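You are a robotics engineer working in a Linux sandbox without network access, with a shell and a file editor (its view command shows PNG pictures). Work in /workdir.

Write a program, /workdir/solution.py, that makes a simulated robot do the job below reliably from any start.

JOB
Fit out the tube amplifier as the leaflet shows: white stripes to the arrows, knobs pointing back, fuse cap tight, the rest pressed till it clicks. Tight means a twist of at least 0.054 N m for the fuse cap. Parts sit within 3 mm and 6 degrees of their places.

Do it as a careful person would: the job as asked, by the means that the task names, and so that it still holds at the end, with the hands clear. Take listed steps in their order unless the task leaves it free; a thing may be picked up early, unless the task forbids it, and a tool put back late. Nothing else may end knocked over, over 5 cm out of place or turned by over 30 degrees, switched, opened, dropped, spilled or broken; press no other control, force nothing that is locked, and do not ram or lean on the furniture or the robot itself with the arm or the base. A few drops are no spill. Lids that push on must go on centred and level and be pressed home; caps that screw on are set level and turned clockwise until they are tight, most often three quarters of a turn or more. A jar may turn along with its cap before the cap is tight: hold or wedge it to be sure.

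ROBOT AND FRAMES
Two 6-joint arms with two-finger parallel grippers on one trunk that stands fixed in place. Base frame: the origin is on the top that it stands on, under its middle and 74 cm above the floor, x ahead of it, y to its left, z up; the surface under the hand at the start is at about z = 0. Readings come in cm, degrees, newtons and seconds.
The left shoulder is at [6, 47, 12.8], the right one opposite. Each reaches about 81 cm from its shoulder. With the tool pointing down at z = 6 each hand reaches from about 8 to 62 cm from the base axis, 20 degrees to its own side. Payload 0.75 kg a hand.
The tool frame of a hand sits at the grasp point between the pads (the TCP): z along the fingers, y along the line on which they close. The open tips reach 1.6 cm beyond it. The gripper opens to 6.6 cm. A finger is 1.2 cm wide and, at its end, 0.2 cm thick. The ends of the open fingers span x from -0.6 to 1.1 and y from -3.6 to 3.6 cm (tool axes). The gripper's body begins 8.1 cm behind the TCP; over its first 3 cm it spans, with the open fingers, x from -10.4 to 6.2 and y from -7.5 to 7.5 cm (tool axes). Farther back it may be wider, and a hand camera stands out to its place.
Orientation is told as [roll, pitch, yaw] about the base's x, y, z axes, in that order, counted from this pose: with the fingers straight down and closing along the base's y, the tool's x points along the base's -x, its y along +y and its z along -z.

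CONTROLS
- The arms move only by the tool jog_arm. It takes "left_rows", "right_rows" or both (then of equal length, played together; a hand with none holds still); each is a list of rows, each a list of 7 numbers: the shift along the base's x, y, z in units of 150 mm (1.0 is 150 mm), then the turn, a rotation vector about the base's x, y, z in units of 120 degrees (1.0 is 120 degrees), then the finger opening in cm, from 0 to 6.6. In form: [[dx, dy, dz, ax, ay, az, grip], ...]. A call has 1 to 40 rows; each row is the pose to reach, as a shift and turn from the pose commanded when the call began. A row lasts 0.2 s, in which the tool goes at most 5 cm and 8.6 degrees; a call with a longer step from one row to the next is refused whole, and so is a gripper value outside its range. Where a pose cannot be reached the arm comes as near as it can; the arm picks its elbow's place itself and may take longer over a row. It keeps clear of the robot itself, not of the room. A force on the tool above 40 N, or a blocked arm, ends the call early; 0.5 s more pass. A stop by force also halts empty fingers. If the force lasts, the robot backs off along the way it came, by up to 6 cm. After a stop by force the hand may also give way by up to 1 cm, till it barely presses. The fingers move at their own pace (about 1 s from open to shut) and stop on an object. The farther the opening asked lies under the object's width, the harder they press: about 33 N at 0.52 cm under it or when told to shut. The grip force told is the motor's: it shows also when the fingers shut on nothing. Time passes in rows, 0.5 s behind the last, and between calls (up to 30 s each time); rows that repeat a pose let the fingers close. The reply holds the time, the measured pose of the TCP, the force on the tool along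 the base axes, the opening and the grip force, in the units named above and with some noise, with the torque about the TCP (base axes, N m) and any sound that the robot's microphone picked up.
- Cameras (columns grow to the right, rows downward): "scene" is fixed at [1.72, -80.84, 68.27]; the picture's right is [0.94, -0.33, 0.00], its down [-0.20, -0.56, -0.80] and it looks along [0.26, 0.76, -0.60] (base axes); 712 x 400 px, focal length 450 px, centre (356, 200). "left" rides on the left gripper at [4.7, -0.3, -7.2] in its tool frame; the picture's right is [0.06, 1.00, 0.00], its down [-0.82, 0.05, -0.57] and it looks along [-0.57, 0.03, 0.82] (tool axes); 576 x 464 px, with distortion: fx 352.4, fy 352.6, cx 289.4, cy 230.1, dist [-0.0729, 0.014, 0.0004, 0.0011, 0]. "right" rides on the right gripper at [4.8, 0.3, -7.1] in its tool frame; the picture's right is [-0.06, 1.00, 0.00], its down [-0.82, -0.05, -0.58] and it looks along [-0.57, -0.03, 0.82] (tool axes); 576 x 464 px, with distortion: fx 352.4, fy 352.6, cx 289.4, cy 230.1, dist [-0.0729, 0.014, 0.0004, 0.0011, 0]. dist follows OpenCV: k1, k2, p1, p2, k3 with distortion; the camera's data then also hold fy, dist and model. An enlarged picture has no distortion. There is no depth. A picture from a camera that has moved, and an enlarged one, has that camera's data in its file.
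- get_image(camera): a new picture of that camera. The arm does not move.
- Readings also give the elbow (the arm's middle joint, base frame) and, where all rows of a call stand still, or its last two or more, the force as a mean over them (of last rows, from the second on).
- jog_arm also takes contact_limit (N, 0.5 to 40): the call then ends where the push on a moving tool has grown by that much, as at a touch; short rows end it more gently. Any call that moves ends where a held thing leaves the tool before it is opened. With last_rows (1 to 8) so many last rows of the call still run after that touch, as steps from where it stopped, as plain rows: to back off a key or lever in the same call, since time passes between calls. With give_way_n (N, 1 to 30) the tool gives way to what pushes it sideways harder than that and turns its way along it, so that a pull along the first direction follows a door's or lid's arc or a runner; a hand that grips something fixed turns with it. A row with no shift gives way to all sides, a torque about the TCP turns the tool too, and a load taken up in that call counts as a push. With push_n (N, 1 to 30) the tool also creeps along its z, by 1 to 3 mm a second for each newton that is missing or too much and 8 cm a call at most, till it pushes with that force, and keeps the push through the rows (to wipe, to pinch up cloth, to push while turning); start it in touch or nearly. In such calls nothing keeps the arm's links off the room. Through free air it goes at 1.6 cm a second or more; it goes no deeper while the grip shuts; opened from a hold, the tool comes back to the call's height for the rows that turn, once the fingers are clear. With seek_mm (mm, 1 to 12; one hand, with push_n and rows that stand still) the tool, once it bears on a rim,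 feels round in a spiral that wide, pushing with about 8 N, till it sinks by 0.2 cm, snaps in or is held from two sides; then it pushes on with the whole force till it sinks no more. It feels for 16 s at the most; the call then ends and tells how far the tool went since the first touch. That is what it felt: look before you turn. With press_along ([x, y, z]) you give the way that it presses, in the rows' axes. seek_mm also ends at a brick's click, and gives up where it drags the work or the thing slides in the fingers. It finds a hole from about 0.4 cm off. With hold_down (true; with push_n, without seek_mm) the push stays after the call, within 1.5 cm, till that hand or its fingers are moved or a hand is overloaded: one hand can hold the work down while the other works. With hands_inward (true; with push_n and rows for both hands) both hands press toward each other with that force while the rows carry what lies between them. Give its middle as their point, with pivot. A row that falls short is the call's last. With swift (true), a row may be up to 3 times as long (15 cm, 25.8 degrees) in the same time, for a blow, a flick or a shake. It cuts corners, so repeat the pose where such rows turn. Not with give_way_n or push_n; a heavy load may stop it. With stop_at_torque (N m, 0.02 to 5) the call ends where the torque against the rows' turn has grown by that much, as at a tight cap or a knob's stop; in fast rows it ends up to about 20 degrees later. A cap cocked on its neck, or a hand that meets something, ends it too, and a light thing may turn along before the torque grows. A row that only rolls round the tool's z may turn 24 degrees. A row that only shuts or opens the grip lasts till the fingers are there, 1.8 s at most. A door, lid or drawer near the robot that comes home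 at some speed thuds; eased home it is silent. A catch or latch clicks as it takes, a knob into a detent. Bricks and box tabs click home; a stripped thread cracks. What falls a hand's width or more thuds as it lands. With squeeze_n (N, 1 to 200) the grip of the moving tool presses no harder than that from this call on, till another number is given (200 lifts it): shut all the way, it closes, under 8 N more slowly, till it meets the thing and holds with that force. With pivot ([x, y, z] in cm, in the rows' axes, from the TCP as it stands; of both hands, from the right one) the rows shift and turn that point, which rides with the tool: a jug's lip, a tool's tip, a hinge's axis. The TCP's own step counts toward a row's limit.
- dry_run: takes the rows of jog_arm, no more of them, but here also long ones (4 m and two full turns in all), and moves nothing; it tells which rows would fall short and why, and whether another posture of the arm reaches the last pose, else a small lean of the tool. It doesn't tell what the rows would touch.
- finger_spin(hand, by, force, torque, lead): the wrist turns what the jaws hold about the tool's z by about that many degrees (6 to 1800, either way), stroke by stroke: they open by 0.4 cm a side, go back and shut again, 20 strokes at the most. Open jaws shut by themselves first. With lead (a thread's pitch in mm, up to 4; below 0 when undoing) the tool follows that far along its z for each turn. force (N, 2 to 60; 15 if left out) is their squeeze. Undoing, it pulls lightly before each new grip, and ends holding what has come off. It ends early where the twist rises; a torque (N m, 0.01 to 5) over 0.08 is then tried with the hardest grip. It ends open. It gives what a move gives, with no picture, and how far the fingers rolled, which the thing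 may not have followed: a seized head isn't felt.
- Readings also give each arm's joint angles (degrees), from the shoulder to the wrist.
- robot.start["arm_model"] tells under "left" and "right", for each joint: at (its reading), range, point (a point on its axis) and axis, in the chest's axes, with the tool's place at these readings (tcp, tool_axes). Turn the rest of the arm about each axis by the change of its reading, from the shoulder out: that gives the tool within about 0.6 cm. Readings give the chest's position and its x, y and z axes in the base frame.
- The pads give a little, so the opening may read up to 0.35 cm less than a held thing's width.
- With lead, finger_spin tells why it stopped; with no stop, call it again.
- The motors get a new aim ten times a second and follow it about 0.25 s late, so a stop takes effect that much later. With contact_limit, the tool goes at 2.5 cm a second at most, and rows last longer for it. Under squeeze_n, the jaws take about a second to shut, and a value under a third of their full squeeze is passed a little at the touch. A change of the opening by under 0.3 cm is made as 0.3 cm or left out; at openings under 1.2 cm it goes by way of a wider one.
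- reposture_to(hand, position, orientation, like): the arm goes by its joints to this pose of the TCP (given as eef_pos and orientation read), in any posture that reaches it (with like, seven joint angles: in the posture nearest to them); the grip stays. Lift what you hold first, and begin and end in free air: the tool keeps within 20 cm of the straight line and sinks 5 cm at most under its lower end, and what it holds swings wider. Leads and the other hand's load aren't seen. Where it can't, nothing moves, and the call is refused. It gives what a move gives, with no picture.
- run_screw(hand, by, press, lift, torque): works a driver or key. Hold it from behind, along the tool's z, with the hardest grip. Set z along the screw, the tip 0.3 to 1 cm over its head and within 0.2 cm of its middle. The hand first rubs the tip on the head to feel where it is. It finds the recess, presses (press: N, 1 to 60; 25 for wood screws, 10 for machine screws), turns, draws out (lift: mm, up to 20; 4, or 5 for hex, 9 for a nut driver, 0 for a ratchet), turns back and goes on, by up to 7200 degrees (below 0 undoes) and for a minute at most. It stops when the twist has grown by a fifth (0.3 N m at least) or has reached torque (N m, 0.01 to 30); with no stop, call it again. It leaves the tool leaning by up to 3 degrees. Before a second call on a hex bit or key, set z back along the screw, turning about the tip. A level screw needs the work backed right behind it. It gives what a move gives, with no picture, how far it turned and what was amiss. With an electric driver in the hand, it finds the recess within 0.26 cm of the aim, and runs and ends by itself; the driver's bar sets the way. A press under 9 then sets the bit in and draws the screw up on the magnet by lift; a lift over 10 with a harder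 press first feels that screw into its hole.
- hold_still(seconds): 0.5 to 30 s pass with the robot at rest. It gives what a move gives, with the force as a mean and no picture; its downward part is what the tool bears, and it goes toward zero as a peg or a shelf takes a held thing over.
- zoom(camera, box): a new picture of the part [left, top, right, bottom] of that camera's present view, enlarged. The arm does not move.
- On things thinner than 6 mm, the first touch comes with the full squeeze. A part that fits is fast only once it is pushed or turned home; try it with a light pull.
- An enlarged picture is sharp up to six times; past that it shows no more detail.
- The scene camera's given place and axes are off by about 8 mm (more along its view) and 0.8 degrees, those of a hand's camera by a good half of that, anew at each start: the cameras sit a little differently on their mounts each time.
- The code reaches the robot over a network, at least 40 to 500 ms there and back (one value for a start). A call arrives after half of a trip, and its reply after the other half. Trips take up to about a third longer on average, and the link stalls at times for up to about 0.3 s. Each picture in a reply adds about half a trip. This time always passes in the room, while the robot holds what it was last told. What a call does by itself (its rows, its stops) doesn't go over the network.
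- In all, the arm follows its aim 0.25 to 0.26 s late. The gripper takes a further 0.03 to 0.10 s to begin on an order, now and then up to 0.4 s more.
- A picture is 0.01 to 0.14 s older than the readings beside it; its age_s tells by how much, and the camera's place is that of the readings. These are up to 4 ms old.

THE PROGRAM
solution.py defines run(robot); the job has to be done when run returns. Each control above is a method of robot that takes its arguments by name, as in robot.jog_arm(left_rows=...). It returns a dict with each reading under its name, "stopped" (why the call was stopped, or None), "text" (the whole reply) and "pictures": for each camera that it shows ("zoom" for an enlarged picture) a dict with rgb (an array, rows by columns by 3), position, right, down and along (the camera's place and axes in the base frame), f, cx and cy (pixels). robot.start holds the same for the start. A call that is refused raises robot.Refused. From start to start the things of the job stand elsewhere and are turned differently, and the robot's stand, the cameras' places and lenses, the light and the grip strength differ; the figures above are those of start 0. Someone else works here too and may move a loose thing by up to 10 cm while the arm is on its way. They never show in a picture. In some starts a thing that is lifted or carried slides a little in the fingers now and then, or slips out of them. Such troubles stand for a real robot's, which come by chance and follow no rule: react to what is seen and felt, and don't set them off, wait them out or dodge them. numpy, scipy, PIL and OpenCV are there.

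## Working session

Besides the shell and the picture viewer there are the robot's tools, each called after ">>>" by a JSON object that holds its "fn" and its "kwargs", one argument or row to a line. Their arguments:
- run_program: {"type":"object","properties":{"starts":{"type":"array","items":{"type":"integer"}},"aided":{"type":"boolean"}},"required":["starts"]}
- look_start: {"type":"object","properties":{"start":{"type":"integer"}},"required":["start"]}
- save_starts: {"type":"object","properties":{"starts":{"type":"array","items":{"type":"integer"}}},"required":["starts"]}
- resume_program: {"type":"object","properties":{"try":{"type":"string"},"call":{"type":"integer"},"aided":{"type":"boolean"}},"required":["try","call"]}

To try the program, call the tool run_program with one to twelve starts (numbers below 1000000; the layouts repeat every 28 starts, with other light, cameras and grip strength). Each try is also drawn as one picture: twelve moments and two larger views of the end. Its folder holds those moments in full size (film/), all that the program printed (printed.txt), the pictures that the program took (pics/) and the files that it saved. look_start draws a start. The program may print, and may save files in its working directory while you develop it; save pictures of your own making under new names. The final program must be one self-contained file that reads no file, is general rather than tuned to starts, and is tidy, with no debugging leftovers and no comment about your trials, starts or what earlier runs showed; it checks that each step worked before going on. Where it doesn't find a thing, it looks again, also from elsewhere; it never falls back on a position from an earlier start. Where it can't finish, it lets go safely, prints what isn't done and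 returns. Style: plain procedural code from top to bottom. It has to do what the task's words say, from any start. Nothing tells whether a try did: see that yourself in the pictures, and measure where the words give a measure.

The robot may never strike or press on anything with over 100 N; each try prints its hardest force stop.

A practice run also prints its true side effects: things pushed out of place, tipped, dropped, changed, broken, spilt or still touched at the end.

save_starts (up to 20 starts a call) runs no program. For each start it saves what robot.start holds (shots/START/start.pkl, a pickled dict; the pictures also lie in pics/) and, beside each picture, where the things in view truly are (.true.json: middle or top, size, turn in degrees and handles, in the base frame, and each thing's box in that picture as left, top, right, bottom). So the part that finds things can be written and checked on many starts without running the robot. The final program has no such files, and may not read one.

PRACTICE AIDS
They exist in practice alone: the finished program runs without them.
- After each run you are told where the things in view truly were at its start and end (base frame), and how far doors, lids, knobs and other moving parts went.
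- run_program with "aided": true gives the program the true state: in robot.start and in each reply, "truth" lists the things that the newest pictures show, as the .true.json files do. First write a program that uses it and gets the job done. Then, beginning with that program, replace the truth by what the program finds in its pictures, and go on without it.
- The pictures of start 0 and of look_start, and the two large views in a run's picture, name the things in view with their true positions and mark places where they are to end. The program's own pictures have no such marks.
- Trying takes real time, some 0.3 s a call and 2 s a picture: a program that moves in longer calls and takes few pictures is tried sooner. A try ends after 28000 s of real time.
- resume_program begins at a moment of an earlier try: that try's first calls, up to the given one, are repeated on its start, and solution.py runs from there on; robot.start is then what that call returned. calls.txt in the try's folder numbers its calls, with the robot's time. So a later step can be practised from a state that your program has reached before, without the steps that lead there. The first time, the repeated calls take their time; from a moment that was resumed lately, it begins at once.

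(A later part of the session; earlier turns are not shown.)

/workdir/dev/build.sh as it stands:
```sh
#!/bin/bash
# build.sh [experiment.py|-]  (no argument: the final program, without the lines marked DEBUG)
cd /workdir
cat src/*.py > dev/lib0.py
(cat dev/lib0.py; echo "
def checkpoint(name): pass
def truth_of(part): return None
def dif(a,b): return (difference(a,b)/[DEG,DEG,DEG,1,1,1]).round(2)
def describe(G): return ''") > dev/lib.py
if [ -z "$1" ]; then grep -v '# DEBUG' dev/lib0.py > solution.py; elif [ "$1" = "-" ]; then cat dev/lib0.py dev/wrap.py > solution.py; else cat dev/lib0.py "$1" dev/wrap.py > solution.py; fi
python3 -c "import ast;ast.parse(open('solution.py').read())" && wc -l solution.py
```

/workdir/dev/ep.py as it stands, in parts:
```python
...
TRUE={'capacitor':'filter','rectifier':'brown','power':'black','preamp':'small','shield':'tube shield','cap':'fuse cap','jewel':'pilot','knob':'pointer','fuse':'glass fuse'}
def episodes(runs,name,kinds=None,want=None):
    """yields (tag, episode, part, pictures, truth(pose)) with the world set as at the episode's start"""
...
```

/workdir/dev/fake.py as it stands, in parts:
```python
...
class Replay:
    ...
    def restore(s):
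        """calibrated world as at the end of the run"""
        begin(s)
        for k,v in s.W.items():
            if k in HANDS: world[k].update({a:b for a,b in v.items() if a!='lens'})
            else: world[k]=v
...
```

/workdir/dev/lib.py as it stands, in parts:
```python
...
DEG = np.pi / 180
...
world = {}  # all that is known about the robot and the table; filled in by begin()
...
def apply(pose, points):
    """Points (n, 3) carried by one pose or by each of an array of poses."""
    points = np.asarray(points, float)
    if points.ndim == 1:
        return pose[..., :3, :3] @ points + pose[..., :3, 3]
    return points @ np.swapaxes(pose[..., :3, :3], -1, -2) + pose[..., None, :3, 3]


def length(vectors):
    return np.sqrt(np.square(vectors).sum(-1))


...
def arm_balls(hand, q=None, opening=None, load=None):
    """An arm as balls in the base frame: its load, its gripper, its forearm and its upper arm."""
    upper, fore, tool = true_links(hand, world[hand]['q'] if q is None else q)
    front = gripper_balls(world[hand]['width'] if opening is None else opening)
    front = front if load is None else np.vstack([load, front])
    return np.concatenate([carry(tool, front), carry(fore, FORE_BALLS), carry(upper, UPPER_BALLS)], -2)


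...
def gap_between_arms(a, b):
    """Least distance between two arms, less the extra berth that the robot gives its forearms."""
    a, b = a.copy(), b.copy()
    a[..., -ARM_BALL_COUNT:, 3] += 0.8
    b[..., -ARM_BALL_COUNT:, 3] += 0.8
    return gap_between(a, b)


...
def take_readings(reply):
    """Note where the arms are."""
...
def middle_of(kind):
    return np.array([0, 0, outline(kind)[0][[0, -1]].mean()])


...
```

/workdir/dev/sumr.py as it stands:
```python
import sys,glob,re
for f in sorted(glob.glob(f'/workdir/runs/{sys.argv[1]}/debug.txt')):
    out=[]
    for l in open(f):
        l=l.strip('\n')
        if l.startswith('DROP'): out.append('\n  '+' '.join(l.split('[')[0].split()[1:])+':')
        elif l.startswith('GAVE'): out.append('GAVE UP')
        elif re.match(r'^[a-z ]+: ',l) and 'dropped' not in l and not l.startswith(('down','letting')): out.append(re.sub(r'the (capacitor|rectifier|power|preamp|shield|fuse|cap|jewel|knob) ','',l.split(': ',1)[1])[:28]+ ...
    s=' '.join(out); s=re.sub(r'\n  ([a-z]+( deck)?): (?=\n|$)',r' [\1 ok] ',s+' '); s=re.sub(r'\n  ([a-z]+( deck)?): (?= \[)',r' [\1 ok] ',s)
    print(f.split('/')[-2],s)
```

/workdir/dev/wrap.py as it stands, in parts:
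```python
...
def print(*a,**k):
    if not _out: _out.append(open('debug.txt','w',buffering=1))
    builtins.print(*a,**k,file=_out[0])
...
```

>>> {"fn": "run_program", "kwargs": {
  "starts": [181,184,187,190,193,197,200,206],
  "aided": true
}}

```text
start 181: the program ran to its end; ended at 4375 s after 1884 calls; force stops 0; side effects: none; picture: runs/049_start181/film.png
truly, at the start (base frame, cm): amplifier chassis middle [18.2, -7.8, 5.9], turned -93.0 degrees; filter capacitor middle [-2.6, 14.2, 1.8], turned 25.0 degrees; brown-based rectifier tube middle [33.6, 22.4, 2.1], turned -144.0 degrees; black-based power tube middle [24.4, 31.2, 1.6], turned 88.0 degrees; black-based power tube middle [-0.1, 25.8, 1.6], turned -131.0 degrees; small preamp tube middle [20.6, 33.9, 1.0], turned -168.0 degrees; small preamp tube middle [6.2, 7.7, 1.0], turned 142.0 degrees; tube shield middle [26.3, -41.8, 1.4], turned 161.0 degrees; tube shield middle [32.7, -29.3, 1.4], turned -170.0 degrees; fuse cap middle [39.7, -44.9, 1.4], turned 2.0 degrees; pilot lamp jewel middle [-0.8, -8.6, 0.9], turned 0.0 degrees; pointer knob middle [24.9, -28.5, 1.0], turned 120.0 degrees; pointer knob middle [2.5, -30.8, 1.0], turned -43.0 degrees; amplifier leaflet middle [50.8, -5.0, 13.3], turned -89.0 degrees; drilled tube block middle [19.0, 19.5, 1.0], turned -90.0 degrees
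truly, at the end (base frame, cm): amplifier chassis middle [18.2, -7.8, 5.9], turned -93.0 degrees; filter capacitor middle [24.4, -18.1, 9.5], turned -94.0 degrees; brown-based rectifier tube middle [17.3, -20.5, 11.3], turned -93.0 degrees; black-based power tube middle [18.1, -7.3, 10.1], turned -94.0 degrees; black-based power tube middle [17.7, -13.7, 10.1], turned -94.0 degrees; tube shield middle [18.4, -1.0, 8.2], turned -168.0 degrees; tube shield middle [18.8, 5.0, 8.2], turned 177.0 degrees; fuse cap middle [10.8, -18.5, 7.4], turned 102.0 degrees; pilot lamp jewel middle [38.2, -2.4, 0.9], turned 31.0 degrees; pointer knob middle [11.9, -3.4, 6.6], turned -93.0 degrees; pointer knob middle [12.3, 4.1, 6.6], turned -93.0 degrees; drilled tube block middle [19.1, 19.5, 1.0], turned -90.0 degrees
e  [11.83 20.27 10.12] | fuse: dropped | DROP cap deck [12.56  2.3  16.9 ] | cap: dropped | DROP jewel  [-1.96 -8.12  7.14] | jewel: dropped | jewel: the right hand is held up on its way | jewel: the jewel is no longer where it was seen | jewel: the jewel is no longer where it was seen | jewel: the jewel is no longer where it was seen | jewel: the jewel is no longer where it was seen | GAVE UP jewel | DROP knob deck [16.15  0.88 16.87] | knob: dropped | All parts are fitted. | calls 1885 cpu 277 rss 368

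start 184: the program ran to its end; ended at 3845 s after 1597 calls; force stops 0; side effects: none; picture: runs/049_start184/film.png
truly, at the start (base frame, cm): amplifier chassis middle [27.5, -3.0, 5.9], turned -90.0 degrees; filter capacitor middle [49.6, 15.2, 1.8], turned -177.0 degrees; brown-based rectifier tube middle [46.9, 33.8, 2.1], turned -134.0 degrees; black-based power tube middle [33.5, 39.6, 1.6], turned -43.0 degrees; black-based power tube middle [0.7, 10.5, 1.6], turned 116.0 degrees; small preamp tube middle [14.2, 4.7, 1.0], turned 73.0 degrees; small preamp tube middle [52.4, 26.6, 1.1], turned -33.0 degrees; tube shield middle [11.6, -3.5, 1.4], turned 152.0 degrees; tube shield middle [10.4, -16.6, 1.4], turned 99.0 degrees; fuse cap middle [18.3, -34.3, 1.4], turned -82.0 degrees; pilot lamp jewel middle [0.6, -18.5, 0.9], turned -64.0 degrees; pointer knob middle [41.0, -24.9, 1.0], turned 137.0 degrees; pointer knob middle [29.9, -28.7, 1.0], turned -5.0 degrees; drilled tube block middle [29.0, 24.5, 1.0], turned -90.0 degrees; amplifier leaflet middle [61.0, -13.4, 13.3], turned -92.0 degrees
truly, at the end (base frame, cm): amplifier chassis middle [27.5, -3.0, 5.9], turned -90.0 degrees; filter capacitor middle [34.5, -13.0, 9.5], turned -91.0 degrees; brown-based rectifier tube middle [27.3, -15.8, 11.3], turned -90.0 degrees; black-based power tube middle [27.3, -2.6, 10.1], turned -91.0 degrees; black-based power tube middle [27.3, -9.0, 10.1], turned -91.0 degrees; tube shield middle [27.3, 3.8, 8.2], turned -164.0 degrees; tube shield middle [27.3, 9.8, 8.2], turned -165.0 degrees; fuse cap middle [31.4, 2.9, 6.3], turned 41.0 degrees; pilot lamp jewel middle [20.7, -7.0, 6.3], turned 4.0 degrees; pointer knob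 middle [20.9, 8.5, 6.6], turned -90.0 degrees; pointer knob middle [20.9, 1.0, 6.6], turned -90.0 degrees; drilled tube block middle [29.0, 24.5, 1.0], turned -90.0 degrees
] | preamp: dropped | DROP fuse  [23.48 23.17  7.61] | fuse: dropped | DROP cap deck [27.65  1.49 18.38] | cap: dropped | cap: the cap is no longer where it was seen | cap: the cap is no longer where it was seen | cap: there is no way to take the cap | cap: the cap is no longer where it was seen | cap: there is no way to take the cap | GAVE UP cap | DROP jewel  [  1.02 -19.94   5.94] | jewel: dropped | DROP knob  [ 31.18 -28.14   8.96] | knob: dropped | All parts are fitted. | calls 1598 cpu 318 rss 372

start 187: the program ran to its end; ended at 4795 s after 2145 calls; force stops 0; side effects: none; picture: runs/049_start187/film.png
truly, at the start (base frame, cm): amplifier chassis middle [32.7, 10.0, 5.9], turned 89.0 degrees; glass fuse middle [26.9, 38.0, 2.0], turned -89.0 degrees; filter capacitor middle [46.7, 13.8, 1.8], turned -176.0 degrees; brown-based rectifier tube middle [12.3, 25.1, 2.1], turned -158.0 degrees; black-based power tube middle [49.8, 7.1, 1.6], turned 106.0 degrees; black-based power tube middle [23.7, 52.3, 1.6], turned 65.0 degrees; small preamp tube middle [49.6, 28.6, 1.0], turned -148.0 degrees; small preamp tube middle [46.2, 23.6, 1.0], turned -144.0 degrees; tube shield middle [15.2, 9.3, 1.4], turned -45.0 degrees; tube shield middle [40.9, -22.7, 1.4], turned -88.0 degrees; fuse cap middle [26.8, -12.0, 1.4], turned -177.0 degrees; pilot lamp jewel middle [49.6, -14.3, 0.9], turned 93.0 degrees; pointer knob middle [51.4, -5.0, 1.0], turned 130.0 degrees; pointer knob middle [30.4, -17.3, 1.0], turned 65.0 degrees; drilled tube block middle [34.4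, 38.1, 1.0], turned -89.0 degrees; amplifier leaflet middle [65.7, 8.5, 13.3], turned -88.0 degrees
truly, at the end (base frame, cm): amplifier chassis middle [32.7, 10.0, 5.9], turned 89.0 degrees; filter capacitor middle [26.1, 20.2, 9.5], turned 90.0 degrees; brown-based rectifier tube middle [33.2, 22.8, 11.3], turned 88.0 degrees; black-based power tube middle [33.0, 16.0, 10.1], turned 88.0 degrees; black-based power tube middle [32.9, 9.6, 10.1], turned 89.0 degrees; tube shield middle [32.7, 3.2, 8.2], turned -1.0 degrees; tube shield middle [32.6, -2.8, 8.2], turned -62.0 degrees; fuse cap middle [39.8, 21.0, 7.4], turned -2.0 degrees; pilot lamp jewel middle [39.6, 13.8, 6.3], turned 9.0 degrees; drilled tube block middle [34.3, 38.1, 1.0], turned -89.0 degrees
57  9.11 17.58] | cap: dropped | jewel: the jewel is not where it was | DROP jewel deck [37.1   2.22 13.67] | jewel: dropped | jewel: the jewel is no longer where it was seen | jewel: the jewel is no longer where it was seen | jewel: the jewel is no longer where it was seen | DROP knob  [ 31.51 -17.56   4.97] | knob: dropped | knob: the left arm fell short of its aim | knob: the left arm fell short of its aim | knob: the left arm fell short of its aim | All parts are fitted. | calls 2146 cpu 284 rss 374

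start 190: the program ran to its end; ended at 5978 s after 2390 calls; force stops 0; side effects: none; picture: runs/049_start190/film.png
truly, at the start (base frame, cm): amplifier chassis middle [35.6, -0.8, 5.9], turned 178.0 degrees; glass fuse middle [26.5, 19.5, 2.0], turned -90.0 degrees; filter capacitor middle [11.7, 15.1, 1.8], turned -31.0 degrees; brown-based rectifier tube middle [49.4, 15.2, 2.1], turned 61.0 degrees; black-based power tube middle [45.7, 33.3, 1.6], turned -63.0 degrees; black-based power tube middle [31.0, 33.8, 1.6], turned -85.0 degrees; small preamp tube middle [47.2, 23.1, 1.0], turned 112.0 degrees; small preamp tube middle [25.7, 39.3, 1.0], turned 87.0 degrees; tube shield middle [29.2, -18.9, 1.4], turned 119.0 degrees; tube shield middle [15.4, -16.3, 1.4], turned -12.0 degrees; fuse cap middle [32.1, -40.5, 1.4], turned 126.0 degrees; pilot lamp jewel middle [50.9, -25.5, 0.9], turned 129.0 degrees; pointer knob middle [36.6, -25.4, 1.0], turned 149.0 degrees; pointer knob middle [34.3, -48.6, 1.0], turned 148.0 degrees; drilled tube block middle [34.0, 19.5, 1.0], turned -90.0 degrees; amplifier leaflet middle [66.9, -7.0, 13.3], turned -91.0 degrees
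truly, at the end (base frame, cm): amplifier chassis middle [35.6, -0.8, 5.9], turned 178.0 degrees; filter capacitor middle [25.4, -7.3, 9.5], turned 179.0 degrees; brown-based rectifier tube middle [22.8, -0.2, 11.3], turned 180.0 degrees; black-based power tube middle [36.0, -0.6, 10.1], turned 180.0 degrees; black-based power tube middle [29.6, -0.4, 10.1], turned -180.0 degrees; small preamp tube middle [42.4, -0.8, 8.1], turned -13.0 degrees; tube shield middle [42.4, -0.8, 8.2], turned 178.0 degrees; tube shield middle [48.4, -1.0, 8.2], turned -93.0 degrees; fuse cap middle [17.7, -48.3, 1.1], turned 88.0 degrees; pilot lamp jewel middle [31.8, 6.1, 6.3], turned -92.0 degrees; pointer knob middle [39.8, 5.7, 6.6], turned 178.0 degrees; drilled tube block middle [34.0, 19.5, 1.0], turned -90.0 degrees
ap | cap: there is no way to take the cap | cap: there is no way to take the cap | cap: there is no way to take the cap | cap: there is no way to take the cap | GAVE UP cap | DROP jewel  [ 49.41 -27.12   9.56] | jewel: dropped | jewel: the jewel is no longer where it was seen | REFUSED jog_arm row 1 steps farther than a row can; nothing moved | jewel: row 1 steps farther than a row can; nothing moved | DROP knob  [ 33.89 -50.25   7.88] | knob: dropped | All parts are fitted. | calls 2391 cpu 491 rss 386

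start 193: the program ran to its end; ended at 4941 s after 2181 calls; force stops 0; side effects: none; picture: runs/049_start193/film.png
truly, at the start (base frame, cm): amplifier chassis middle [30.2, 13.4, 5.9], turned -91.0 degrees; filter capacitor middle [21.9, 54.8, 1.8], turned 106.0 degrees; brown-based rectifier tube middle [48.3, 18.9, 2.1], turned -7.0 degrees; black-based power tube middle [48.7, 25.9, 1.6], turned 76.0 degrees; black-based power tube middle [27.9, 52.1, 1.6], turned -90.0 degrees; small preamp tube middle [41.6, 47.7, 1.0], turned 153.0 degrees; small preamp tube middle [18.6, 38.9, 1.0], turned 87.0 degrees; tube shield middle [7.1, -10.2, 1.4], turned -174.0 degrees; tube shield middle [48.0, 1.8, 1.4], turned -71.0 degrees; fuse cap middle [16.2, 5.8, 1.4], turned -103.0 degrees; pilot lamp jewel middle [22.0, -18.9, 0.9], turned 84.0 degrees; pointer knob middle [33.4, -13.0, 1.0], turned -44.0 degrees; pointer knob middle [18.4, -13.7, 1.0], turned 107.0 degrees; drilled tube block middle [29.5, 38.5, 1.0], turned -90.0 degrees; amplifier leaflet middle [65.9, 8.9, 13.3], turned -86.0 degrees
truly, at the end (base frame, cm): amplifier chassis middle [30.2, 13.4, 5.9], turned -91.0 degrees; glass fuse middle [20.3, 40.3, 2.3], turned 174.0 degrees; filter capacitor middle [36.9, 3.2, 9.5], turned -94.0 degrees; brown-based rectifier tube middle [29.7, 0.6, 11.3], turned -91.0 degrees; black-based power tube middle [30.0, 13.8, 10.1], turned -90.0 degrees; black-based power tube middle [29.8, 7.4, 10.1], turned -91.0 degrees; small preamp tube middle [30.3, 26.2, 8.1], turned -94.0 degrees; tube shield middle [30.3, 26.2, 8.2], turned -136.0 degrees; tube shield middle [30.1, 20.2, 8.2], turned 164.0 degrees; fuse cap middle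 [23.1, 2.4, 7.4], turned -2.0 degrees; pilot lamp jewel middle [23.3, 9.6, 6.3], turned -17.0 degrees; pointer knob middle [23.8, 25.0, 6.6], turned -91.0 degrees; pointer knob middle [23.6, 17.5, 6.6], turned -91.0 degrees; drilled tube block middle [29.4, 38.5, 1.0], turned -90.0 degrees
ger where it was seen | DROP fuse  [21.68 38.59 10.44] | fuse: dropped | fuse: the left hand is held up on its way | fuse: the fuse is no longer where it was seen | fuse: there is no way to take the fuse | fuse: there is no way to take the fuse | fuse: there is no way to take the fuse | GAVE UP fuse | DROP cap  [16.04  5.74 10.93] | cap: dropped | DROP jewel deck [24.03  7.98 12.68] | jewel: dropped | DROP knob deck [30.02 23.55 16.33] | knob: dropped | All parts are fitted. | calls 2182 cpu 347 rss 387

start 197: the program ran to its end; ended at 5688 s after 2202 calls; force stops 0; side effects: amp jewel on the floor; picture: runs/049_start197/film.png
truly, at the start (base frame, cm): amplifier chassis middle [22.5, -8.0, 5.9], turned -90.0 degrees; filter capacitor middle [8.6, 30.9, 1.8], turned -49.0 degrees; brown-based rectifier tube middle [37.1, -5.8, 2.1], turned -132.0 degrees; black-based power tube middle [39.3, 1.3, 1.6], turned -138.0 degrees; black-based power tube middle [40.4, 15.3, 1.6], turned -104.0 degrees; small preamp tube middle [38.2, 6.5, 1.0], turned 8.0 degrees; small preamp tube middle [30.8, 33.0, 1.0], turned -134.0 degrees; tube shield middle [37.4, -26.4, 1.4], turned -163.0 degrees; tube shield middle [42.9, -45.6, 1.4], turned -82.0 degrees; fuse cap middle [45.1, -35.7, 1.4], turned -107.0 degrees; pilot lamp jewel middle [9.4, -24.0, 0.9], turned 140.0 degrees; pointer knob middle [20.0, -29.5, 1.0], turned 65.0 degrees; pointer knob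 middle [22.2, -42.5, 1.0], turned 107.0 degrees; drilled tube block middle [22.5, 20.1, 1.0], turned -67.0 degrees
truly, at the end (base frame, cm): amplifier chassis middle [22.5, -8.0, 5.9], turned -90.0 degrees; filter capacitor middle [29.4, -18.0, 9.5], turned -92.0 degrees; brown-based rectifier tube middle [22.3, -20.8, 11.3], turned -89.0 degrees; black-based power tube middle [22.3, -14.0, 10.1], turned -90.0 degrees; black-based power tube middle [22.3, -7.6, 10.1], turned -90.0 degrees; tube shield middle [22.3, 4.8, 8.2], turned 105.0 degrees; tube shield middle [22.3, -1.2, 8.2], turned 165.0 degrees; fuse cap middle [63.2, -44.8, 1.1], turned 178.0 degrees; pointer knob middle [9.7, -4.2, 1.4], turned -134.0 degrees; pointer knob middle [15.9, 3.5, 6.6], turned -90.0 degrees; drilled tube block middle [22.7, 20.2, 1.0], turned -67.0 degrees
jewel is no longer where it was seen | jewel: the jewel is no longer where it was seen | GAVE UP jewel | DROP knob deck [15.96  0.69 17.91] | knob: dropped | knob: the knob is no longer where it was seen | knob: the knob is no longer where it was seen | knob: the knob is no longer where it was seen | knob: the knob is no longer where it was seen | knob: the right hand is held up on its way | knob: the knob is no longer where it was seen | GAVE UP knob | All parts are fitted. | calls 2203 cpu 553 rss 390

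start 200: the program ran to its end; ended at 5802 s after 2448 calls; force stops 0; side effects: none; picture: runs/049_start200/film.png
truly, at the start (base frame, cm): amplifier chassis middle [34.7, -1.4, 5.9], turned -90.0 degrees; filter capacitor middle [13.9, 19.1, 1.8], turned -146.0 degrees; brown-based rectifier tube middle [28.2, 38.8, 2.1], turned 122.0 degrees; black-based power tube middle [21.7, 34.2, 4.8], turned 144.0 degrees; black-based power tube middle [42.1, 35.5, 1.6], turned 164.0 degrees; small preamp tube middle [15.4, 33.3, 1.0], turned 102.0 degrees; small preamp tube middle [43.1, 22.5, 1.0], turned -82.0 degrees; tube shield middle [25.6, -29.5, 1.4], turned -12.0 degrees; tube shield middle [9.3, -33.1, 1.4], turned -15.0 degrees; fuse cap middle [19.3, -32.9, 1.4], turned 84.0 degrees; pilot lamp jewel middle [20.6, 6.5, 0.9], turned 23.0 degrees; pointer knob middle [41.1, -26.7, 1.0], turned 139.0 degrees; pointer knob middle [51.7, -21.2, 1.0], turned 85.0 degrees; drilled tube block middle [29.0, 24.5, 1.0], turned -90.0 degrees; amplifier leaflet middle [60.4, 6.9, 13.3], turned -89.0 degrees
truly, at the end (base frame, cm): amplifier chassis middle [34.7, -1.4, 5.9], turned -90.0 degrees; glass fuse middle [26.6, 6.8, 5.5], turned 101.0 degrees; filter capacitor middle [41.5, -11.4, 9.5], turned -90.0 degrees; brown-based rectifier tube middle [34.5, -14.2, 11.3], turned -90.0 degrees; black-based power tube middle [34.5, -1.0, 10.1], turned -91.0 degrees; black-based power tube middle [34.5, -7.4, 10.1], turned -89.0 degrees; tube shield middle [34.5, 11.4, 8.2], turned -165.0 degrees; tube shield middle [34.5, 5.4, 8.2], turned -60.0 degrees; fuse cap middle [27.9, -12.6, 7.4], turned 0.0 degrees; pilot lamp jewel middle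 [16.4, -1.2, 0.9], turned -142.0 degrees; pointer knob middle [28.1, 10.1, 6.6], turned -90.0 degrees; pointer knob middle [60.4, -13.4, 1.7], turned 161.0 degrees; drilled tube block middle [29.0, 24.5, 1.0], turned -90.0 degrees
e jewel is no longer where it was seen | jewel: the jewel stops 0.5 cm from its seat | GAVE UP jewel | DROP knob  [ 51.63 -23.21  10.69] | knob: dropped | knob: the knob is no longer where it was seen | knob: the knob is no longer where it was seen | knob: the knob is no longer where it was seen | knob: the knob is no longer where it was seen | knob: the knob is no longer where it was seen | knob: the knob is no longer where it was seen | GAVE UP knob | All parts are fitted. | calls 2449 cpu 420 rss 379

start 206: the program ran to its end; ended at 4624 s after 1887 calls; force stops 0; side effects: none; picture: runs/049_start206/film.png
truly, at the start (base frame, cm): amplifier chassis middle [32.5, -8.0, 5.9], turned -90.0 degrees; filter capacitor middle [16.9, 35.3, 1.8], turned 95.0 degrees; brown-based rectifier tube middle [44.2, 34.6, 2.1], turned 42.0 degrees; black-based power tube middle [14.4, 16.6, 1.6], turned -176.0 degrees; black-based power tube middle [56.6, 18.0, 1.6], turned -46.0 degrees; small preamp tube middle [45.2, 10.0, 1.0], turned -142.0 degrees; small preamp tube middle [49.6, 6.5, 1.0], turned -4.0 degrees; tube shield middle [46.9, -27.7, 1.4], turned -105.0 degrees; tube shield middle [30.3, -34.6, 1.4], turned 77.0 degrees; fuse cap middle [17.9, -39.8, 1.4], turned 141.0 degrees; pilot lamp jewel middle [37.8, -31.4, 0.9], turned -108.0 degrees; pointer knob middle [49.5, -15.7, 1.0], turned -141.0 degrees; pointer knob middle [17.8, -29.9, 1.0], turned -143.0 degrees; drilled tube block middle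 [34.0, 19.5, 1.0], turned -90.0 degrees; amplifier leaflet middle [66.3, -11.3, 13.3], turned -90.0 degrees
truly, at the end (base frame, cm): amplifier chassis middle [32.5, -8.0, 5.9], turned -90.0 degrees; filter capacitor middle [39.3, -18.0, 9.5], turned -89.0 degrees; brown-based rectifier tube middle [32.3, -20.8, 11.3], turned -90.0 degrees; black-based power tube middle [32.3, -7.6, 10.1], turned -91.0 degrees; black-based power tube middle [32.3, -14.0, 10.1], turned -89.0 degrees; tube shield middle [32.3, -1.2, 8.2], turned 165.0 degrees; fuse cap middle [25.7, -19.2, 7.4], turned 18.0 degrees; pilot lamp jewel middle [34.7, -1.4, 6.1], turned 158.0 degrees; drilled tube block middle [33.9, 19.5, 1.0], turned -90.0 degrees
6  20.16  6.29] | fuse: dropped | DROP cap deck [31.69  2.91 15.97] | cap: dropped | DROP jewel deck [33.16 -6.02 18.31] | jewel: dropped | jewel: the jewel is no longer where it was seen | jewel: the jewel is no longer where it was seen | jewel: the jewel is no longer where it was seen | jewel: the jewel is no longer where it was seen | jewel: the jewel is no longer where it was seen | GAVE UP jewel | DROP knob  [ 19.18 -30.5   10.67] | knob: dropped | All parts are fitted. | calls 1888 cpu 306 rss 368
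```

```bash
cd /workdir/dev; python3 sumr.py "049_*"; cat > t103.py <<'E'
# for each give-up kind: where it truly lay at each close look / survey
from ep import *
import re
run,kind=sys.argv[1],sys.argv[2]
for name in ('measure_resting',):
  for tag,e,part,P,truth in episodes(run,name,[kind]):
    LOG=world['robot'].LOG
    ts=[t for x in LOG[max(e['call']-60,0):e['end']+1] if isinstance(x[2],dict) for t in x[2].get('truth') or [] if t['name'].startswith(TRUE[kind])]
    mid=apply(part['pose'],middle_of(kind))
    seen={(tuple(np.round(t['centre'],0)),t['tilt']) for t in ts[-6:]}
    print(tag,'believed',mid.round(1),round(np.arccos(np.clip(part['pose'][2,2],-1,1))/DEG),'true',[(list(map(int,c)),t) for c,t in seen],'ERR' if e['error'] else 'ok')
E
for x in "049_start181 jewel" "049_start184 cap" "049_start190 cap" "049_start193 fuse" "049_start197 cap" "049_start197 knob" "049_start200 fuse" "049_start200 jewel" "049_start200 knob" "049_start206 jewel"; do echo "-- $x"; OMP_NUM_THREADS=1 python3 t103.py $x; done
```

```text
049_start181  [preamp ok]  [fuse ok]  [cap deck ok] 
  jewel: the right hand is held up on; is no longer where it was se; is no longer where it was se; is no longer where it was se; is no longer where it was se; GAVE UP  [knob deck ok] 
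049_start184 is no longer where it was se;  [preamp ok]  [fuse ok] 
  cap deck: is no longer where it was se; is no longer where it was se; there is no way to take the ; is no longer where it was se; there is no way to take the ; GAVE UP  [jewel ok]  [knob ok] 
049_start187  [preamp deck ok]  [fuse ok] 
  cap deck: is not where it was; 
  jewel deck: is no longer where it was se; is no longer where it was se; is no longer where it was se; 
  knob: the left arm fell short of i; the left arm fell short of i; the left arm fell short of i; 
049_start190 is no longer where it was se; no grasp of that would fit i; 
  preamp deck: is no longer where it was se; is no longer where it was se; is no longer where it was se; is no longer where it was se; is no longer where it was se; is no longer where it was se;  [fuse ok] 
  cap: there is no way to take the ; there is no way to take the ; there is no way to take the ; there is no way to take the ; there is no way to take the ; GAVE UP 
  jewel: is no longer where it was se; row 1 steps farther than a r;  [knob ok] 
049_start193 
  preamp: is no longer where it was se; 
  fuse: the left hand is held up on ; is no longer where it was se; there is no way to take the ; there is no way to take the ; there is no way to take the ; GAVE UP  [cap ok]  [jewel deck ok]  [knob deck ok] 
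049_start197 is not where it was; 
  preamp deck: is no longer where it was se;  [fuse ok] 
  cap: is no longer where it was se; is no longer where it was se; is no longer where it was se; is no longer where it was se; is no longer where it was se; GAVE UP 
  jewel: is no longer where it was se; is no longer where it was se; is no longer where it was se; is no longer where it was se; is no longer where it was se; GAVE UP 
  knob deck: is no longer where it was se; is no longer where it was se; is no longer where it was se; is no longer where it was se; the right hand is held up on; is no longer where it was se; GAVE UP 
049_start200  [preamp deck ok] 
  fuse deck: is no longer where it was se; there is no way to take the ; is no longer where it was se; is no longer where it was se; is no longer where it was se; GAVE UP  [cap ok] 
  jewel: the right hand is held up on; the right hand is held up on; the right hand is held up on; is no longer where it was se; stops 0.5 cm from its seat; GAVE UP 
  knob: is no longer where it was se; is no longer where it was se; is no longer where it was se; is no longer where it was se; is no longer where it was se; is no longer where it was se; GAVE UP 
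049_start206 
  preamp: is not where it was;  [fuse ok]  [cap deck ok] 
  jewel deck: is no longer where it was se; is no longer where it was se; is no longer where it was se; is no longer where it was se; is no longer where it was se; GAVE UP  [knob ok] 
-- 049_start181 jewel
049/181:1237 believed [-0.9 -8.5  0.9] 0 true [([-1, -9, 1], 0)] ok
049/181:1306 believed [-2.4 -5.5  0.9] 122 true [([-2, -7, 1], 88)] ok
049/181:1387 believed [ 31.7 -22.8   0.9] 0 true [([32, -22, 1], 88)] ok
049/181:1494 believed [38.  -2.5  0.9] 0 true [([38, -2, 1], 98)] ERR
049/181:1553 believed [38.  -2.5  0.9] 0 true [([38, -2, 1], 98)] ERR
049/181:1608 believed [  3.4 -30.9   0.9] 180 true [([38, -2, 1], 98)] ERR
049/181:1667 believed [  2.  -31.9   0.9] 122 true [([38, -2, 1], 98)] ERR
-- 049_start184 cap
049/184:973 believed [ 19.1 -34.4   1.4] 0 true [([18, -34, 1], 0)] ok
049/184:1038 believed [30.3  8.6  6.6] 0 true [([31, 3, 6], 89)] ERR
049/184:1089 believed [30.8 -3.6  6.3] 90 true [([31, 3, 6], 89)] ERR
049/184:1140 believed [30.5  3.3  6.3] 90 true [([31, 3, 6], 89)] ok
049/184:1193 believed [16.3 50.2  1.4] 0 true [([31, 3, 6], 89)] ERR
049/184:1244 believed [30.3  3.2  6.3] 90 true [([31, 3, 6], 89)] ok
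-- 049_start190 cap
049/190:1526 believed [ 32.1 -40.9   1.4] 0 true [([32, -40, 1], 0)] ok
049/190:1589 believed [ 17.9 -48.6   1.4] 0 true [([18, -48, 1], 89)] ok
049/190:1642 believed [ 17.8 -48.6   1.4] 0 true [([18, -48, 1], 89)] ok
049/190:1695 believed [ 17.8 -48.5   1.4] 0 true [([18, -48, 1], 89)] ok
049/190:1753 believed [ 17.8 -48.5   1.4] 0 true [([18, -48, 1], 89)] ok
049/190:1806 believed [ 17.7 -48.6   1.4] 0 true [([18, -48, 1], 89)] ok
-- 049_start193 fuse
049/193:997 believed [22.6 38.4  2. ] 0 true [([22, 38, 2], 0)] ok
049/193:1064 believed [22.6 38.4  2. ] 0 true [([21, 40, 2], 90)] ok
049/193:1134 believed [22.6 38.4  2. ] 0 true [([20, 40, 2], 90)] ERR
049/193:1188 believed [5.5 0.4 0.3] 90 true [([20, 40, 2], 90)] ok
049/193:1244 believed [ 5.5 -0.   0.3] 90 true [([20, 40, 2], 90)] ok
049/193:1299 believed [ 5.5 -0.   0.3] 90 true [([20, 40, 2], 90)] ok
-- 049_start197 cap
049/197:1164 believed [ 45.  -35.3   1.4] 0 true [([45, -36, 1], 0)] ok
049/197:1232 believed [23.5  4.2  6.6] 0 true [([63, -45, 1], 89)] ERR
049/197:1283 believed [24.2 -7.   6.3] 90 true [([63, -45, 1], 89)] ERR
049/197:1336 believed [23.9 -0.7  6.6] 0 true [([63, -45, 1], 89)] ERR
049/197:1392 believed [23.9 -7.5  6.3] 90 true [([63, -45, 1], 89)] ERR
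049/197:1444 believed [24.  -0.9  6.6] 0 true [([63, -45, 1], 89)] ERR
-- 049_start197 knob
049/197:1733 believed [ 19.8 -29.3   1. ] 0 true [([20, -30, 1], 0), ([22, -42, 1], 0)] ok
049/197:1805 believed [ 22.  -42.3   1. ] 0 true [([22, -42, 1], 0), ([8, -5, 1], 104)] ok
049/197:1859 believed [ 7.8 -4.8  1. ] 0 true [([16, 4, 7], 0), ([8, -5, 1], 104)] ERR
049/197:1920 believed [ 7.9 -4.9  1. ] 0 true [([16, 4, 7], 0), ([8, -5, 1], 104)] ERR
049/197:1975 believed [31.3 -2.9  1. ] 0 true [([16, 4, 7], 0), ([8, -5, 1], 104)] ERR
049/197:2031 believed [ 31.5 -20.9   1. ] 0 true [([16, 4, 7], 0), ([8, -5, 1], 104)] ERR
049/197:2085 believed [ 7.8 -4.9  1. ] 0 true [([16, 4, 7], 0), ([8, -5, 1], 104)] ok
049/197:2170 believed [ 9.5 -4.   1. ] 0 true [([16, 4, 7], 0), ([10, -4, 1], 104)] ERR
-- 049_start200 fuse
049/200:744 believed [22.  24.2  2. ] 0 true [([22, 24, 2], 0)] ok
049/200:811 believed [22.  24.3  2. ] 0 true [([27, 7, 6], 90)] ERR
049/200:862 believed [ 5.2 -1.5  0.3] 90 true [([27, 7, 6], 90)] ok
049/200:917 believed [ 4.4 -2.9  0.3] 90 true [([27, 7, 6], 90)] ERR
049/200:972 believed [22.  24.2  2. ] 0 true [([27, 7, 6], 90)] ERR
049/200:1023 believed [5.  1.2 0.3] 90 true [([27, 7, 6], 90)] ERR
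-- 049_start200 jewel
049/200:1467 believed [21.1  6.3  0.9] 0 true [([20, 6, 1], 0)] ok
049/200:1539 believed [16.7  4.4  1. ] 90 true [([17, 5, 1], 88)] ok
049/200:1616 believed [14.2 -7.4  0.9] 0 true [([14, -7, 1], 88)] ok
049/200:1723 believed [8.6 6.6 0.9] 0 true [([8, 7, 1], 98)] ok
049/200:1874 believed [11.4 -7.4  0.9] 0 true [([10, -7, 1], 98)] ERR
049/200:1929 believed [10.5 -8.1  1. ] 90 true [([10, -7, 1], 98)] ok
-- 049_start200 knob
049/200:2029 believed [ 52.5 -21.5   1. ] 0 true [([52, -21, 1], 0), ([41, -27, 1], 0)] ok
049/200:2099 believed [ 41.7 -27.    1. ] 0 true [([60, -13, 2], 104), ([41, -27, 1], 0)] ok
049/200:2150 believed [15.6 50.8  1. ] 0 true [([60, -13, 2], 104), ([28, 10, 7], 0)] ERR
049/200:2202 believed [35.4 13.6  1. ] 0 true [([60, -13, 2], 104), ([28, 10, 7], 0)] ERR
049/200:2258 believed [15.7 45.1  1. ] 0 true [([60, -13, 2], 104), ([28, 10, 7], 0)] ERR
049/200:2309 believed [44.4 13.5  1. ] 0 true [([60, -13, 2], 104), ([28, 10, 7], 0)] ERR
049/200:2365 believed [10.7 37.8  1. ] 180 true [([60, -13, 2], 104), ([28, 10, 7], 0)] ERR
049/200:2415 believed [15.6 50.8  1. ] 0 true [([60, -13, 2], 104), ([28, 10, 7], 0)] ERR
-- 049_start206 jewel
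049/206:1302 believed [ 37.2 -31.    0.9] 0 true [([38, -31, 1], 0)] ok
049/206:1375 believed [35.1 -1.9  6.1] 122 true [([35, -1, 6], 134)] ERR
049/206:1428 believed [31.6 -1.7  6.1] 0 true [([35, -1, 6], 134)] ERR
049/206:1489 believed [37.4 -2.7  6.1] 0 true [([35, -1, 6], 134)] ERR
049/206:1543 believed [35.  -2.1  6.1] 122 true [([35, -1, 6], 134)] ERR
049/206:1598 believed [31.5 -1.7  6.1] 0 true [([35, -1, 6], 134)] ERR
```

```bash
cd /workdir/runs; grep -n "DROP knob" -A42 049_start187/debug.txt | cut -c1-190; echo; grep -n "no grasp of" -B42 049_start190/debug.txt | cut -c1-130; grep -n "REFUSED" -B6 049_start190/debug.txt | cut -c1-150
```

```text
286:DROP knob  [ 31.51 -17.56   4.97]
287-knob: dropped
288-== knob 1
289-  chassis [15, 9, 15, 5] [ 0.    0.   -0.02  0.   -0.    0.  ]
290-  rest fit 0.84 [-0.19 -0.22  0.  ] t0 y132
291-  pick right h1.4/t15/a180 1.2 1.5
292-  relook 0.86 [-0.02 -0.01  0.02]
293-  hover right 0.5
294-  [1921 jog_arm] None left hand out of reach, approached as far as the arm can: row 8 (row 8: the arm would meet the other arm; short by 0.9 cm and 8.0 degrees)
295-knob: the left arm fell short of its aim
296-== knob 2
297-  [1924 jog_arm] None left hand out of reach, approached as far as the arm can: row 1 (row 1: the arm would meet the other arm; short by 1.8 cm and 7.0 degrees)
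298-knob: the left arm fell short of its aim
299-== knob 3
300-  [1927 jog_arm] None left hand out of reach, approached as far as the arm can: row 1 (row 1: the arm would meet the other arm; short by 0.7 cm and 7.0 degrees)
301-knob: the left arm fell short of its aim
302-== knob 4
303-  chassis [6, 9] [ 0.    0.    0.01 -0.   -0.    0.  ]
304-  set down [13.5 -0.4  0. ] 1.0 0
305-  held 0.85 -0.7 [-1.63 -1.7   0.13  0.05  0.01 -0.09] [-0.13 -0.   -0.01] t1 y-131
306-   0.82:-0 0.70:1(0.13) 0.29:-1 0.07:6 0.07:6 0.06:9 
307-  rest fit 0.83 [-0.17 -0.03 -0.08] t0 y-130
308-  pick right h1.4/t15/a195 1.2 1.1
309-  relook 0.85 [-0.01 -0.08  0.04]
310-  hover right 0.5
311-  held 0.89 0.2 [ 0.25 -1.06  0.39  0.01 -0.    0.06] [-0.07 -0.05  0.02] t1 y89
312-checkpoint hover11 call 1997
313-   2.18:0(0.26) 
314-   1.31:-1 1.16:-1(0.11) 1.08:1 1.08:2 0.97:4 0.48:1 
315-     dab [-0. -0.] [-0.05 -0.04  0.48]
316-  [2014 jog_arm] None heard: snap
317-   0.48:1 0.20:4 0.18:9 0.18:7 0.16:13 0.16:14 0.15:16 0.16:13 0.03:19 CLICK
318-  stands 0.82 [0.78 0.9  1.42 0.02 0.01 0.  ] [-0.24 -0.08 -0.  ] t0 y89
319-checkpoint job12 call 2024
320-== knob 0
321-  rest fit 0.8 [-0.29 -0.02  0.12] t104 y-7
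322-  pick right h1.5/t105/a180 1.2 6.9
323-  relook 0.86 [-0.02 -0.08  0.01]
324-  held 0.72 1.0 [ 1.99  0.14 -0.67 -0.09 -0.03 -0.08] [-0.25 -0.03  0.11] t38 y5
325-  pass left h1.4/t0/a90 5.6 [45. -1. 18.]
326-  relook 0.87 [-0.06 -0.06  0.05]
327-  hover left 2.0
328-  held 0.79 6.1 [-3.78 -1.22 -0.06  0.04  0.03  0.11] [-0.13 -0.14 -0.05] t0 y90

40-  pick left h1.1/t105/a180 1.2 3.5
41-  relook 0.75 [ 0.01 -0.05 -0.03]
42-  held 0.68 None [-0.27 -0.12  0.07 -0.07 -0.08  0.03] [ 0.09 -0.07  0.08] t74 y94
43-  pass right h6.2/t15/a180 3.0 [25. 11. 16.]
44-  relook 0.86 [0.04 0.   0.03]
45-  hover right 0.2
46-  held 0.73 80.0 [-1.46 -0.28 -0.16  0.05 -0.13  0.21] [ 0.09 -0.12 -0.07] t1 y-101
47-  hover right 0.4
48-  held 0.67 -1.0 [-0.02 -0.13 -0.03  0.    0.01 -0.01] [ 0.13 -0.08 -0.02] t1 y179
49-checkpoint hover2 call 339
50-   2.57:-1(0.17) 
51-   1.37:-2 1.32:0 1.11:0 0.74:1 
52-     dab [-0. -0.] [-0.05  0.01  0.74]
53-  [354 jog_arm] None heard: snap
54-   0.74:1 0.14:2 0.12:9 0.12:6 0.11:9 0.10:12 0.11:10 -0.01:17 CLICK
55-checkpoint job3 call 357
56-== power 0
57-  rest fit 0.73 [ 0.01 -0.19 -0.01] t91 y-75
58-  pick left h1.0/t90/a0 1.2 3.5
59-  relook 0.71 [-0.09 -0.08  0.01]
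60-  held 0.7 None [-0.03 -0.15 -0.25  0.    0.06 -0.01] [ 0.18 -0.01  0.06] t74 y-15
61-  pass right h6.2/t15/a270 3.0 [31. 11. 16.]
62-  relook 0.76 [-0.01 -0.11 -0.03]
63-  hover right 0.3
64-  held 0.71 -44.6 [ 0.21 -0.35  0.32  0.04  0.04  0.12] [ 0.1  -0.14 -0.01] t1 y132
65-  held 0.71 -1.6 [-0.   -0.76 -0.03  0.05 -0.03 -0.  ] [ 0.17 -0.11  0.04] t15 y149
66-  pass left h0.9/t60/a0 5.2 [45. -4. 16.]
67-  relook 0.72 [-0.03  0.09 -0.02]
68-  hover left 2.2
69-  held 0.71 None [-0.4  -0.08  0.06  0.03  0.01 -0.  ] [ 0.08 -0.06 -0.03] t1 y178
70-  held 0.7 None [-0.35 -0.49 -0.14 -0.02 -0.09  0.03] [ 0.13 -0.05 -0.01] t34 y-95
71-  held 0.69 None [-0.19 -0.32  0.9  -0.08 -0.12 -0.09] [ 0.14 -0.17 -0.03] t22 y144
72-  pass right h6.2/t15/a270 3.2 [31. -8. 18.]
73-  relook 0.73 [ 0.09 -0.03 -0.07]
74-  hover right 0.3
75-  held 0.69 None [ 0.55 -0.13  0.24  0.14  0.04  0.26] [ 0.04 -0.15 -0.08] t1 y77
76-  held 0.74 None [-0.28 -0.42 -0.31  0.    0.   -0.02] [ 0.14 -0.09  0.06] t35 y53
77-  held 0.7 None [ 1.49 -2.17  0.07  0.03  0.05  0.21] [ 0.18 -0.15 -0.05] t80 y-61
78-  pass left h0.9/t60/a0 5.6 [26.  7. 19.]
79-  relook 0.76 [ 0.04 -0.19  0.  ]
80-  hover left 2.3
81-  held 0.68 158.5 [ 0.24  0.03  0.06 -0.01  0.01 -0.11] [ 0.07 -0.11 -0.03] t0 y-22
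82:power: no grasp of the power that would fit it has come about
283-     dab [-0. -0.] [ 0.13 -0.02  0.26]
284-   0.26:2 0.10:4 0.08:7 0.08:8 0.07:15 0.07:17 0.08:21 0.07:24 0.08:30 
285-  held 0.85 None [-0.23  0.36 -0.1  -0.15 -0.02 -0.05] [ 0.04 -0.05 -0.01] t1 y-92
286-  no click at [ 0.  -0.1  0.1]
287-  stands 0.88 [   0.2    -0.44 -179.82    0.01   -0.02    0.12] [ 0.05 -0.13 -0.04] t0 y-92
288-  top left 0 0.6
289:REFUSED jog_arm row 1 steps farther than a row can; nothing moved
```

```bash
cd /workdir/dev; ./build.sh - >/dev/null; cat > t104.py <<'E'
from fake import *
R=Replay('/workdir/runs/049_start190')
for i,e in enumerate(R.LOG):
    if isinstance(e[2],str): r=np.array(e[1][[k for k in e[1] if 'rows' in k][0]]); print(i,len(r),length(r[:3,:3])*15,length(r[:3,3:6])*120); j=i
for k in (j-2,j-1): print(R.LOG[k][0],R.LOG[k][2].get('left_joint angles'),R.LOG[k][2]['text'][:0])
R=Replay('/workdir/runs/049_start187'); R.restore()
for i in range(1918,1933):
    e=R.LOG[i]
    if e[0]!='jog_arm': print(i,e[0]); continue
    world['parts']=[]; take_readings(e[2]); a,b=arm_balls('left'),arm_balls('right')
    D=length(a[:,None,:3]-b[None,:,:3])-a[:,None,3]-b[None,:,3]; ia,ib=np.unravel_index(D.argmin(),D.shape)
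    print(i,[k+str(len(v)) for k,v in e[1].items() if 'rows' in k],(world['left']['q']/DEG).round(),(world['right']['q']/DEG).round(),'gap %.1f'%gap_between_arms(a,b),ia-len(a),ib-len(b),'meet' in e[2]['text'])
E
OMP_NUM_THREADS=1 python3 t104.py; grep -c "would meet" ../runs/04*/debug.txt | grep -v ":0"; ls keep*; grep -l keepedge t*.py
```

```text
2103 12 [ 5.05  8.34 11.63] [ 4.61  7.5  10.41]
jog_arm [77.2, 29.9, 0.0, 70.6, 46.7, 27.8, 83.9] 
jog_arm [80.5, 40.1, 0.0, 75.2, 43.5, 35.1, 114.1] 
1918 ['left_rows28'] [-78.  12.  69.  20.  97.  72.] [ 60.  38.  57. -14.  77.  66.] gap 5.5 -40 -12 False
1919 ['left_rows16'] [-86.  35.  63.  66.  85. 106.] [ 60.  38.  57. -14.  77.  66.] gap 2.5 -68 -14 False
1920 zoom
1921 ['left_rows20'] [-84.  33.  56.  44.  92.  83.] [ 60.  38.  57. -14.  77.  66.] gap 2.2 -20 -9 True
1922 ['left_rows8'] [-84.  33.  56.  44.  92.  83.] [ 60.  38.  57. -14.  77.  66.] gap 2.1 -20 -9 False
1923 ['right_rows8'] [-84.  32.  56.  44.  92.  83.] [ 60.  38.  57. -14.  77.  66.] gap 2.1 -20 -9 False
1924 ['left_rows11'] [-84.  32.  56.  44.  92.  83.] [ 60.  38.  57. -14.  77.  66.] gap 2.0 -20 -9 True
1925 ['left_rows8'] [-84.  32.  56.  44.  92.  83.] [ 60.  38.  57. -14.  77.  66.] gap 2.0 -20 -9 False
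1926 ['right_rows8'] [-84.  32.  56.  44.  92.  83.] [ 60.  38.  57. -14.  77.  66.] gap 2.0 -20 -9 False
1927 ['left_rows10'] [-84.  32.  56.  44.  92.  83.] [ 60.  38.  57. -14.  77.  66.] gap 2.0 -20 -9 True
1928 ['left_rows8'] [-84.  32.  56.  44.  92.  83.] [ 60.  38.  57. -14.  77.  66.] gap 2.0 -20 -9 False
1929 ['right_rows8'] [-84.  32.  56.  44.  92.  83.] [ 60.  38.  57. -14.  77.  66.] gap 2.0 -20 -9 False
1930 ['left_rows10'] [-83.  28.  58.  27. 107.  51.] [ 60.  38.  57. -14.  77.  66.] gap 4.1 -24 -10 False
1931 ['left_rows18'] [-64.  12.  52.   1. 108. -13.] [ 60.  38.  57. -14.  77.  66.] gap 8.8 -59 -12 False
1932 ['left_rows13'] [-50.  16.  52.  -1. 101. -56.] [ 60.  38.  57. -15.  77.  66.] gap 4.0 -65 -12 False
../runs/041_start94/debug.txt:2
../runs/049_start181/debug.txt:1
../runs/049_start187/debug.txt:3
keepedge.pkl
keepout.pkl
t54.py
t55.py
t60.py
```

```bash
cd /workdir/runs; grep -n "DROP jewel" -A75 049_start200/debug.txt | grep -v "chassis \[" | grep -v "^[0-9]*-==" | cut -c5-130; grep -n "DROP jewel" -A22 049_start181/debug.txt | grep -v "chassis \[" | grep -v "^[0-9]*-==" | cut -c5-130
```

```text
DROP jewel  [21.93  7.89  6.57]
jewel: dropped
  rest fit 0.62 [ 0.09 -0.04 -0.  ] t88 y-64
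  pick right h1.0/t0/a225 1.2 1.5
  relook 0.69 [-0.06 -0.1   0.  ]
  hover right 0.5
  held 0.7 None [-0.89  3.37 -0.19  0.19  0.23  0.59] [-0.19 -0.12 -0.41] t90 y-92
checkpoint hover10 call 1575
   3.10:-0(0.36) 2.65:-0 2.53:1(0.12) 
   1.28:13(0.16) 
     dab [-0. -0.] [0.14 0.07 1.28]
jewel: the right hand is held up on its way
  set down [14.2 -7.4  0. ] 1.0 0.5
  held 0.6 None [  3.59 -14.79   0.57   0.08   0.1    0.21] [ 0.43  0.29 -0.63] t90 y102
   0.82:1 0.36:0(0.14) 0.27:8(0.14) 
  rest fit 0.63 [0.1  0.13 0.01] t88 y102
  pick right h1.0/t0/a0 1.2 1.6
  relook 0.65 [ 0.07  0.14 -0.02]
  hover right 0.7
  held 0.63 None [ 0.36 -1.21  0.1   0.15  0.03  0.23] [-0.02 -0.02 -0.15] t88 y-76
checkpoint hover10 call 1648
   2.33:0(0.44) 
   1.00:2 0.99:6 0.99:7 0.99:11 
     dab [-0. -0.] [0.05 0.1  0.99]
   1.02:-0 1.01:5 1.02:5 1.01:6 1.01:12 
     dab [-0.04 -0.04] [-0.05  0.02  1.01]
   1.08:-0 1.00:8 
     dab [-0.   -0.08] [-0.02 -0.04  1.  ]
  hover right 1.1
  held 0.63 None [-1.04  6.09 -0.03  0.14  0.13  0.35] [-0.19 -0.12 -0.48] t87 y-76
checkpoint hover10 call 1687
   2.57:-0 
   1.37:23(0.15) 
     dab [-0.   -0.04] [0.13 0.04 1.37]
jewel: the right hand is held up on its way
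  set down [8.6 6.6 0. ] 1.0 0.5
  held 0.64 None [ 3.66 -3.14 -0.52  0.11  0.09 -0.05] [ 0.13  0.25 -0.49] t92 y140
   0.81:-0 0.23:-0 0.01:1 0.01:4 0.01:14 
  rest fit 0.65 [ 0.13 -0.04  0.01] t98 y140
  pick right h1.0/t0/a15 1.2 1.6
  relook 0.63 [ 0.1  -0.08  0.01]
  hover right 0.5
  held 0.66 None [-0.9   0.91 -0.32  0.04 -0.21  0.  ] [0.08 0.05 0.12] t96 y-42
checkpoint hover10 call 1758
   2.57:-1(0.28) 
   1.08:-0 0.85:1(0.11) 0.72:8(0.14) 
     dab [-0.   -0.04] [-0.14 -0.03  0.72]
   1.15:0 0.95:1 0.71:7 0.71:4 0.71:10 
     dab [ 0.04 -0.04] [-0.01 -0.11  0.71]
   0.96:-0 0.79:1 0.72:9 
     dab [-0.    0.08] [-0.07  0.11  0.72]
  hover right 0.6
  held 0.67 None [ 0.07  3.03 -0.51  0.05  0.04  0.23] [ 0.05  0.03 -0.12] t98 y-42
checkpoint hover10 call 1801
   2.60:0 2.08:0 
   0.96:1 0.95:12 
     dab [ 0.04 -0.04] [ 0.04 -0.01  0.95]
   0.97:1 0.97:10 
     dab [-0.   -0.12] [ 0.05 -0.13  0.97]
   0.98:0 0.97:7 0.97:6 0.98:10 
     dab [-0.12  0.08] [-0.18  0.08  0.98]
  hover right 0.9
  held 0.67 None [ 0.42  2.08 -0.12  0.14  0.03  0.32] [-0.21 -0.03 -0.39] t97 y-57
checkpoint hover10 call 1838
   2.18:0(0.23) 
   1.26:15(0.12) 
     dab [-0. -0.] [ 0.06 -0.1   1.26]
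DROP jewel  [-1.96 -8.12  7.14]
jewel: dropped
  rest fit 0.69 [ 0.11  0.32 -0.06] t88 y166
  pick right h1.0/t30/a210 1.2 3.7
  relook 0.68 [ 0.01  0.03 -0.02]
  [1325 jog_arm] None right hand out of reach, approached as far as the arm can: row 2 (row 2: the arm would meet the robot's 
  hover right 1.4
  held 0.68 None [-0.22  3.3   0.29 -0.19  0.11  0.35] [ 0.39  0.34 -0.33] t93 y132
checkpoint hover10 call 1337
   2.92:1(0.30) 2.61:1(0.25) 2.33:1(0.12) 
   1.12:4 1.12:8 
     dab [-0. -0.] [-0.05  0.01  1.12]
   1.12:9 
     dab [ 0.04 -0.  ] [-0.02  0.03  1.12]
   1.13:7 1.13:10 
     dab [ 0.08 -0.04] [0.16 0.01 1.13]
  set down [ 31.7 -22.8   0. ] 1.0 0.5
  held 0.63 None [ 0.3   0.72  0.4  -0.11  0.19 -0.28] [-0.05  0.04 -0.01] t90 y-123
   0.75:-2 0.39:1 0.08:1 -0.13:1 -0.43:1 -0.49:5(0.22) -0.49:7 
  rest fit 0.64 [ 0.05  0.08 -0.07] t88 y-123
```

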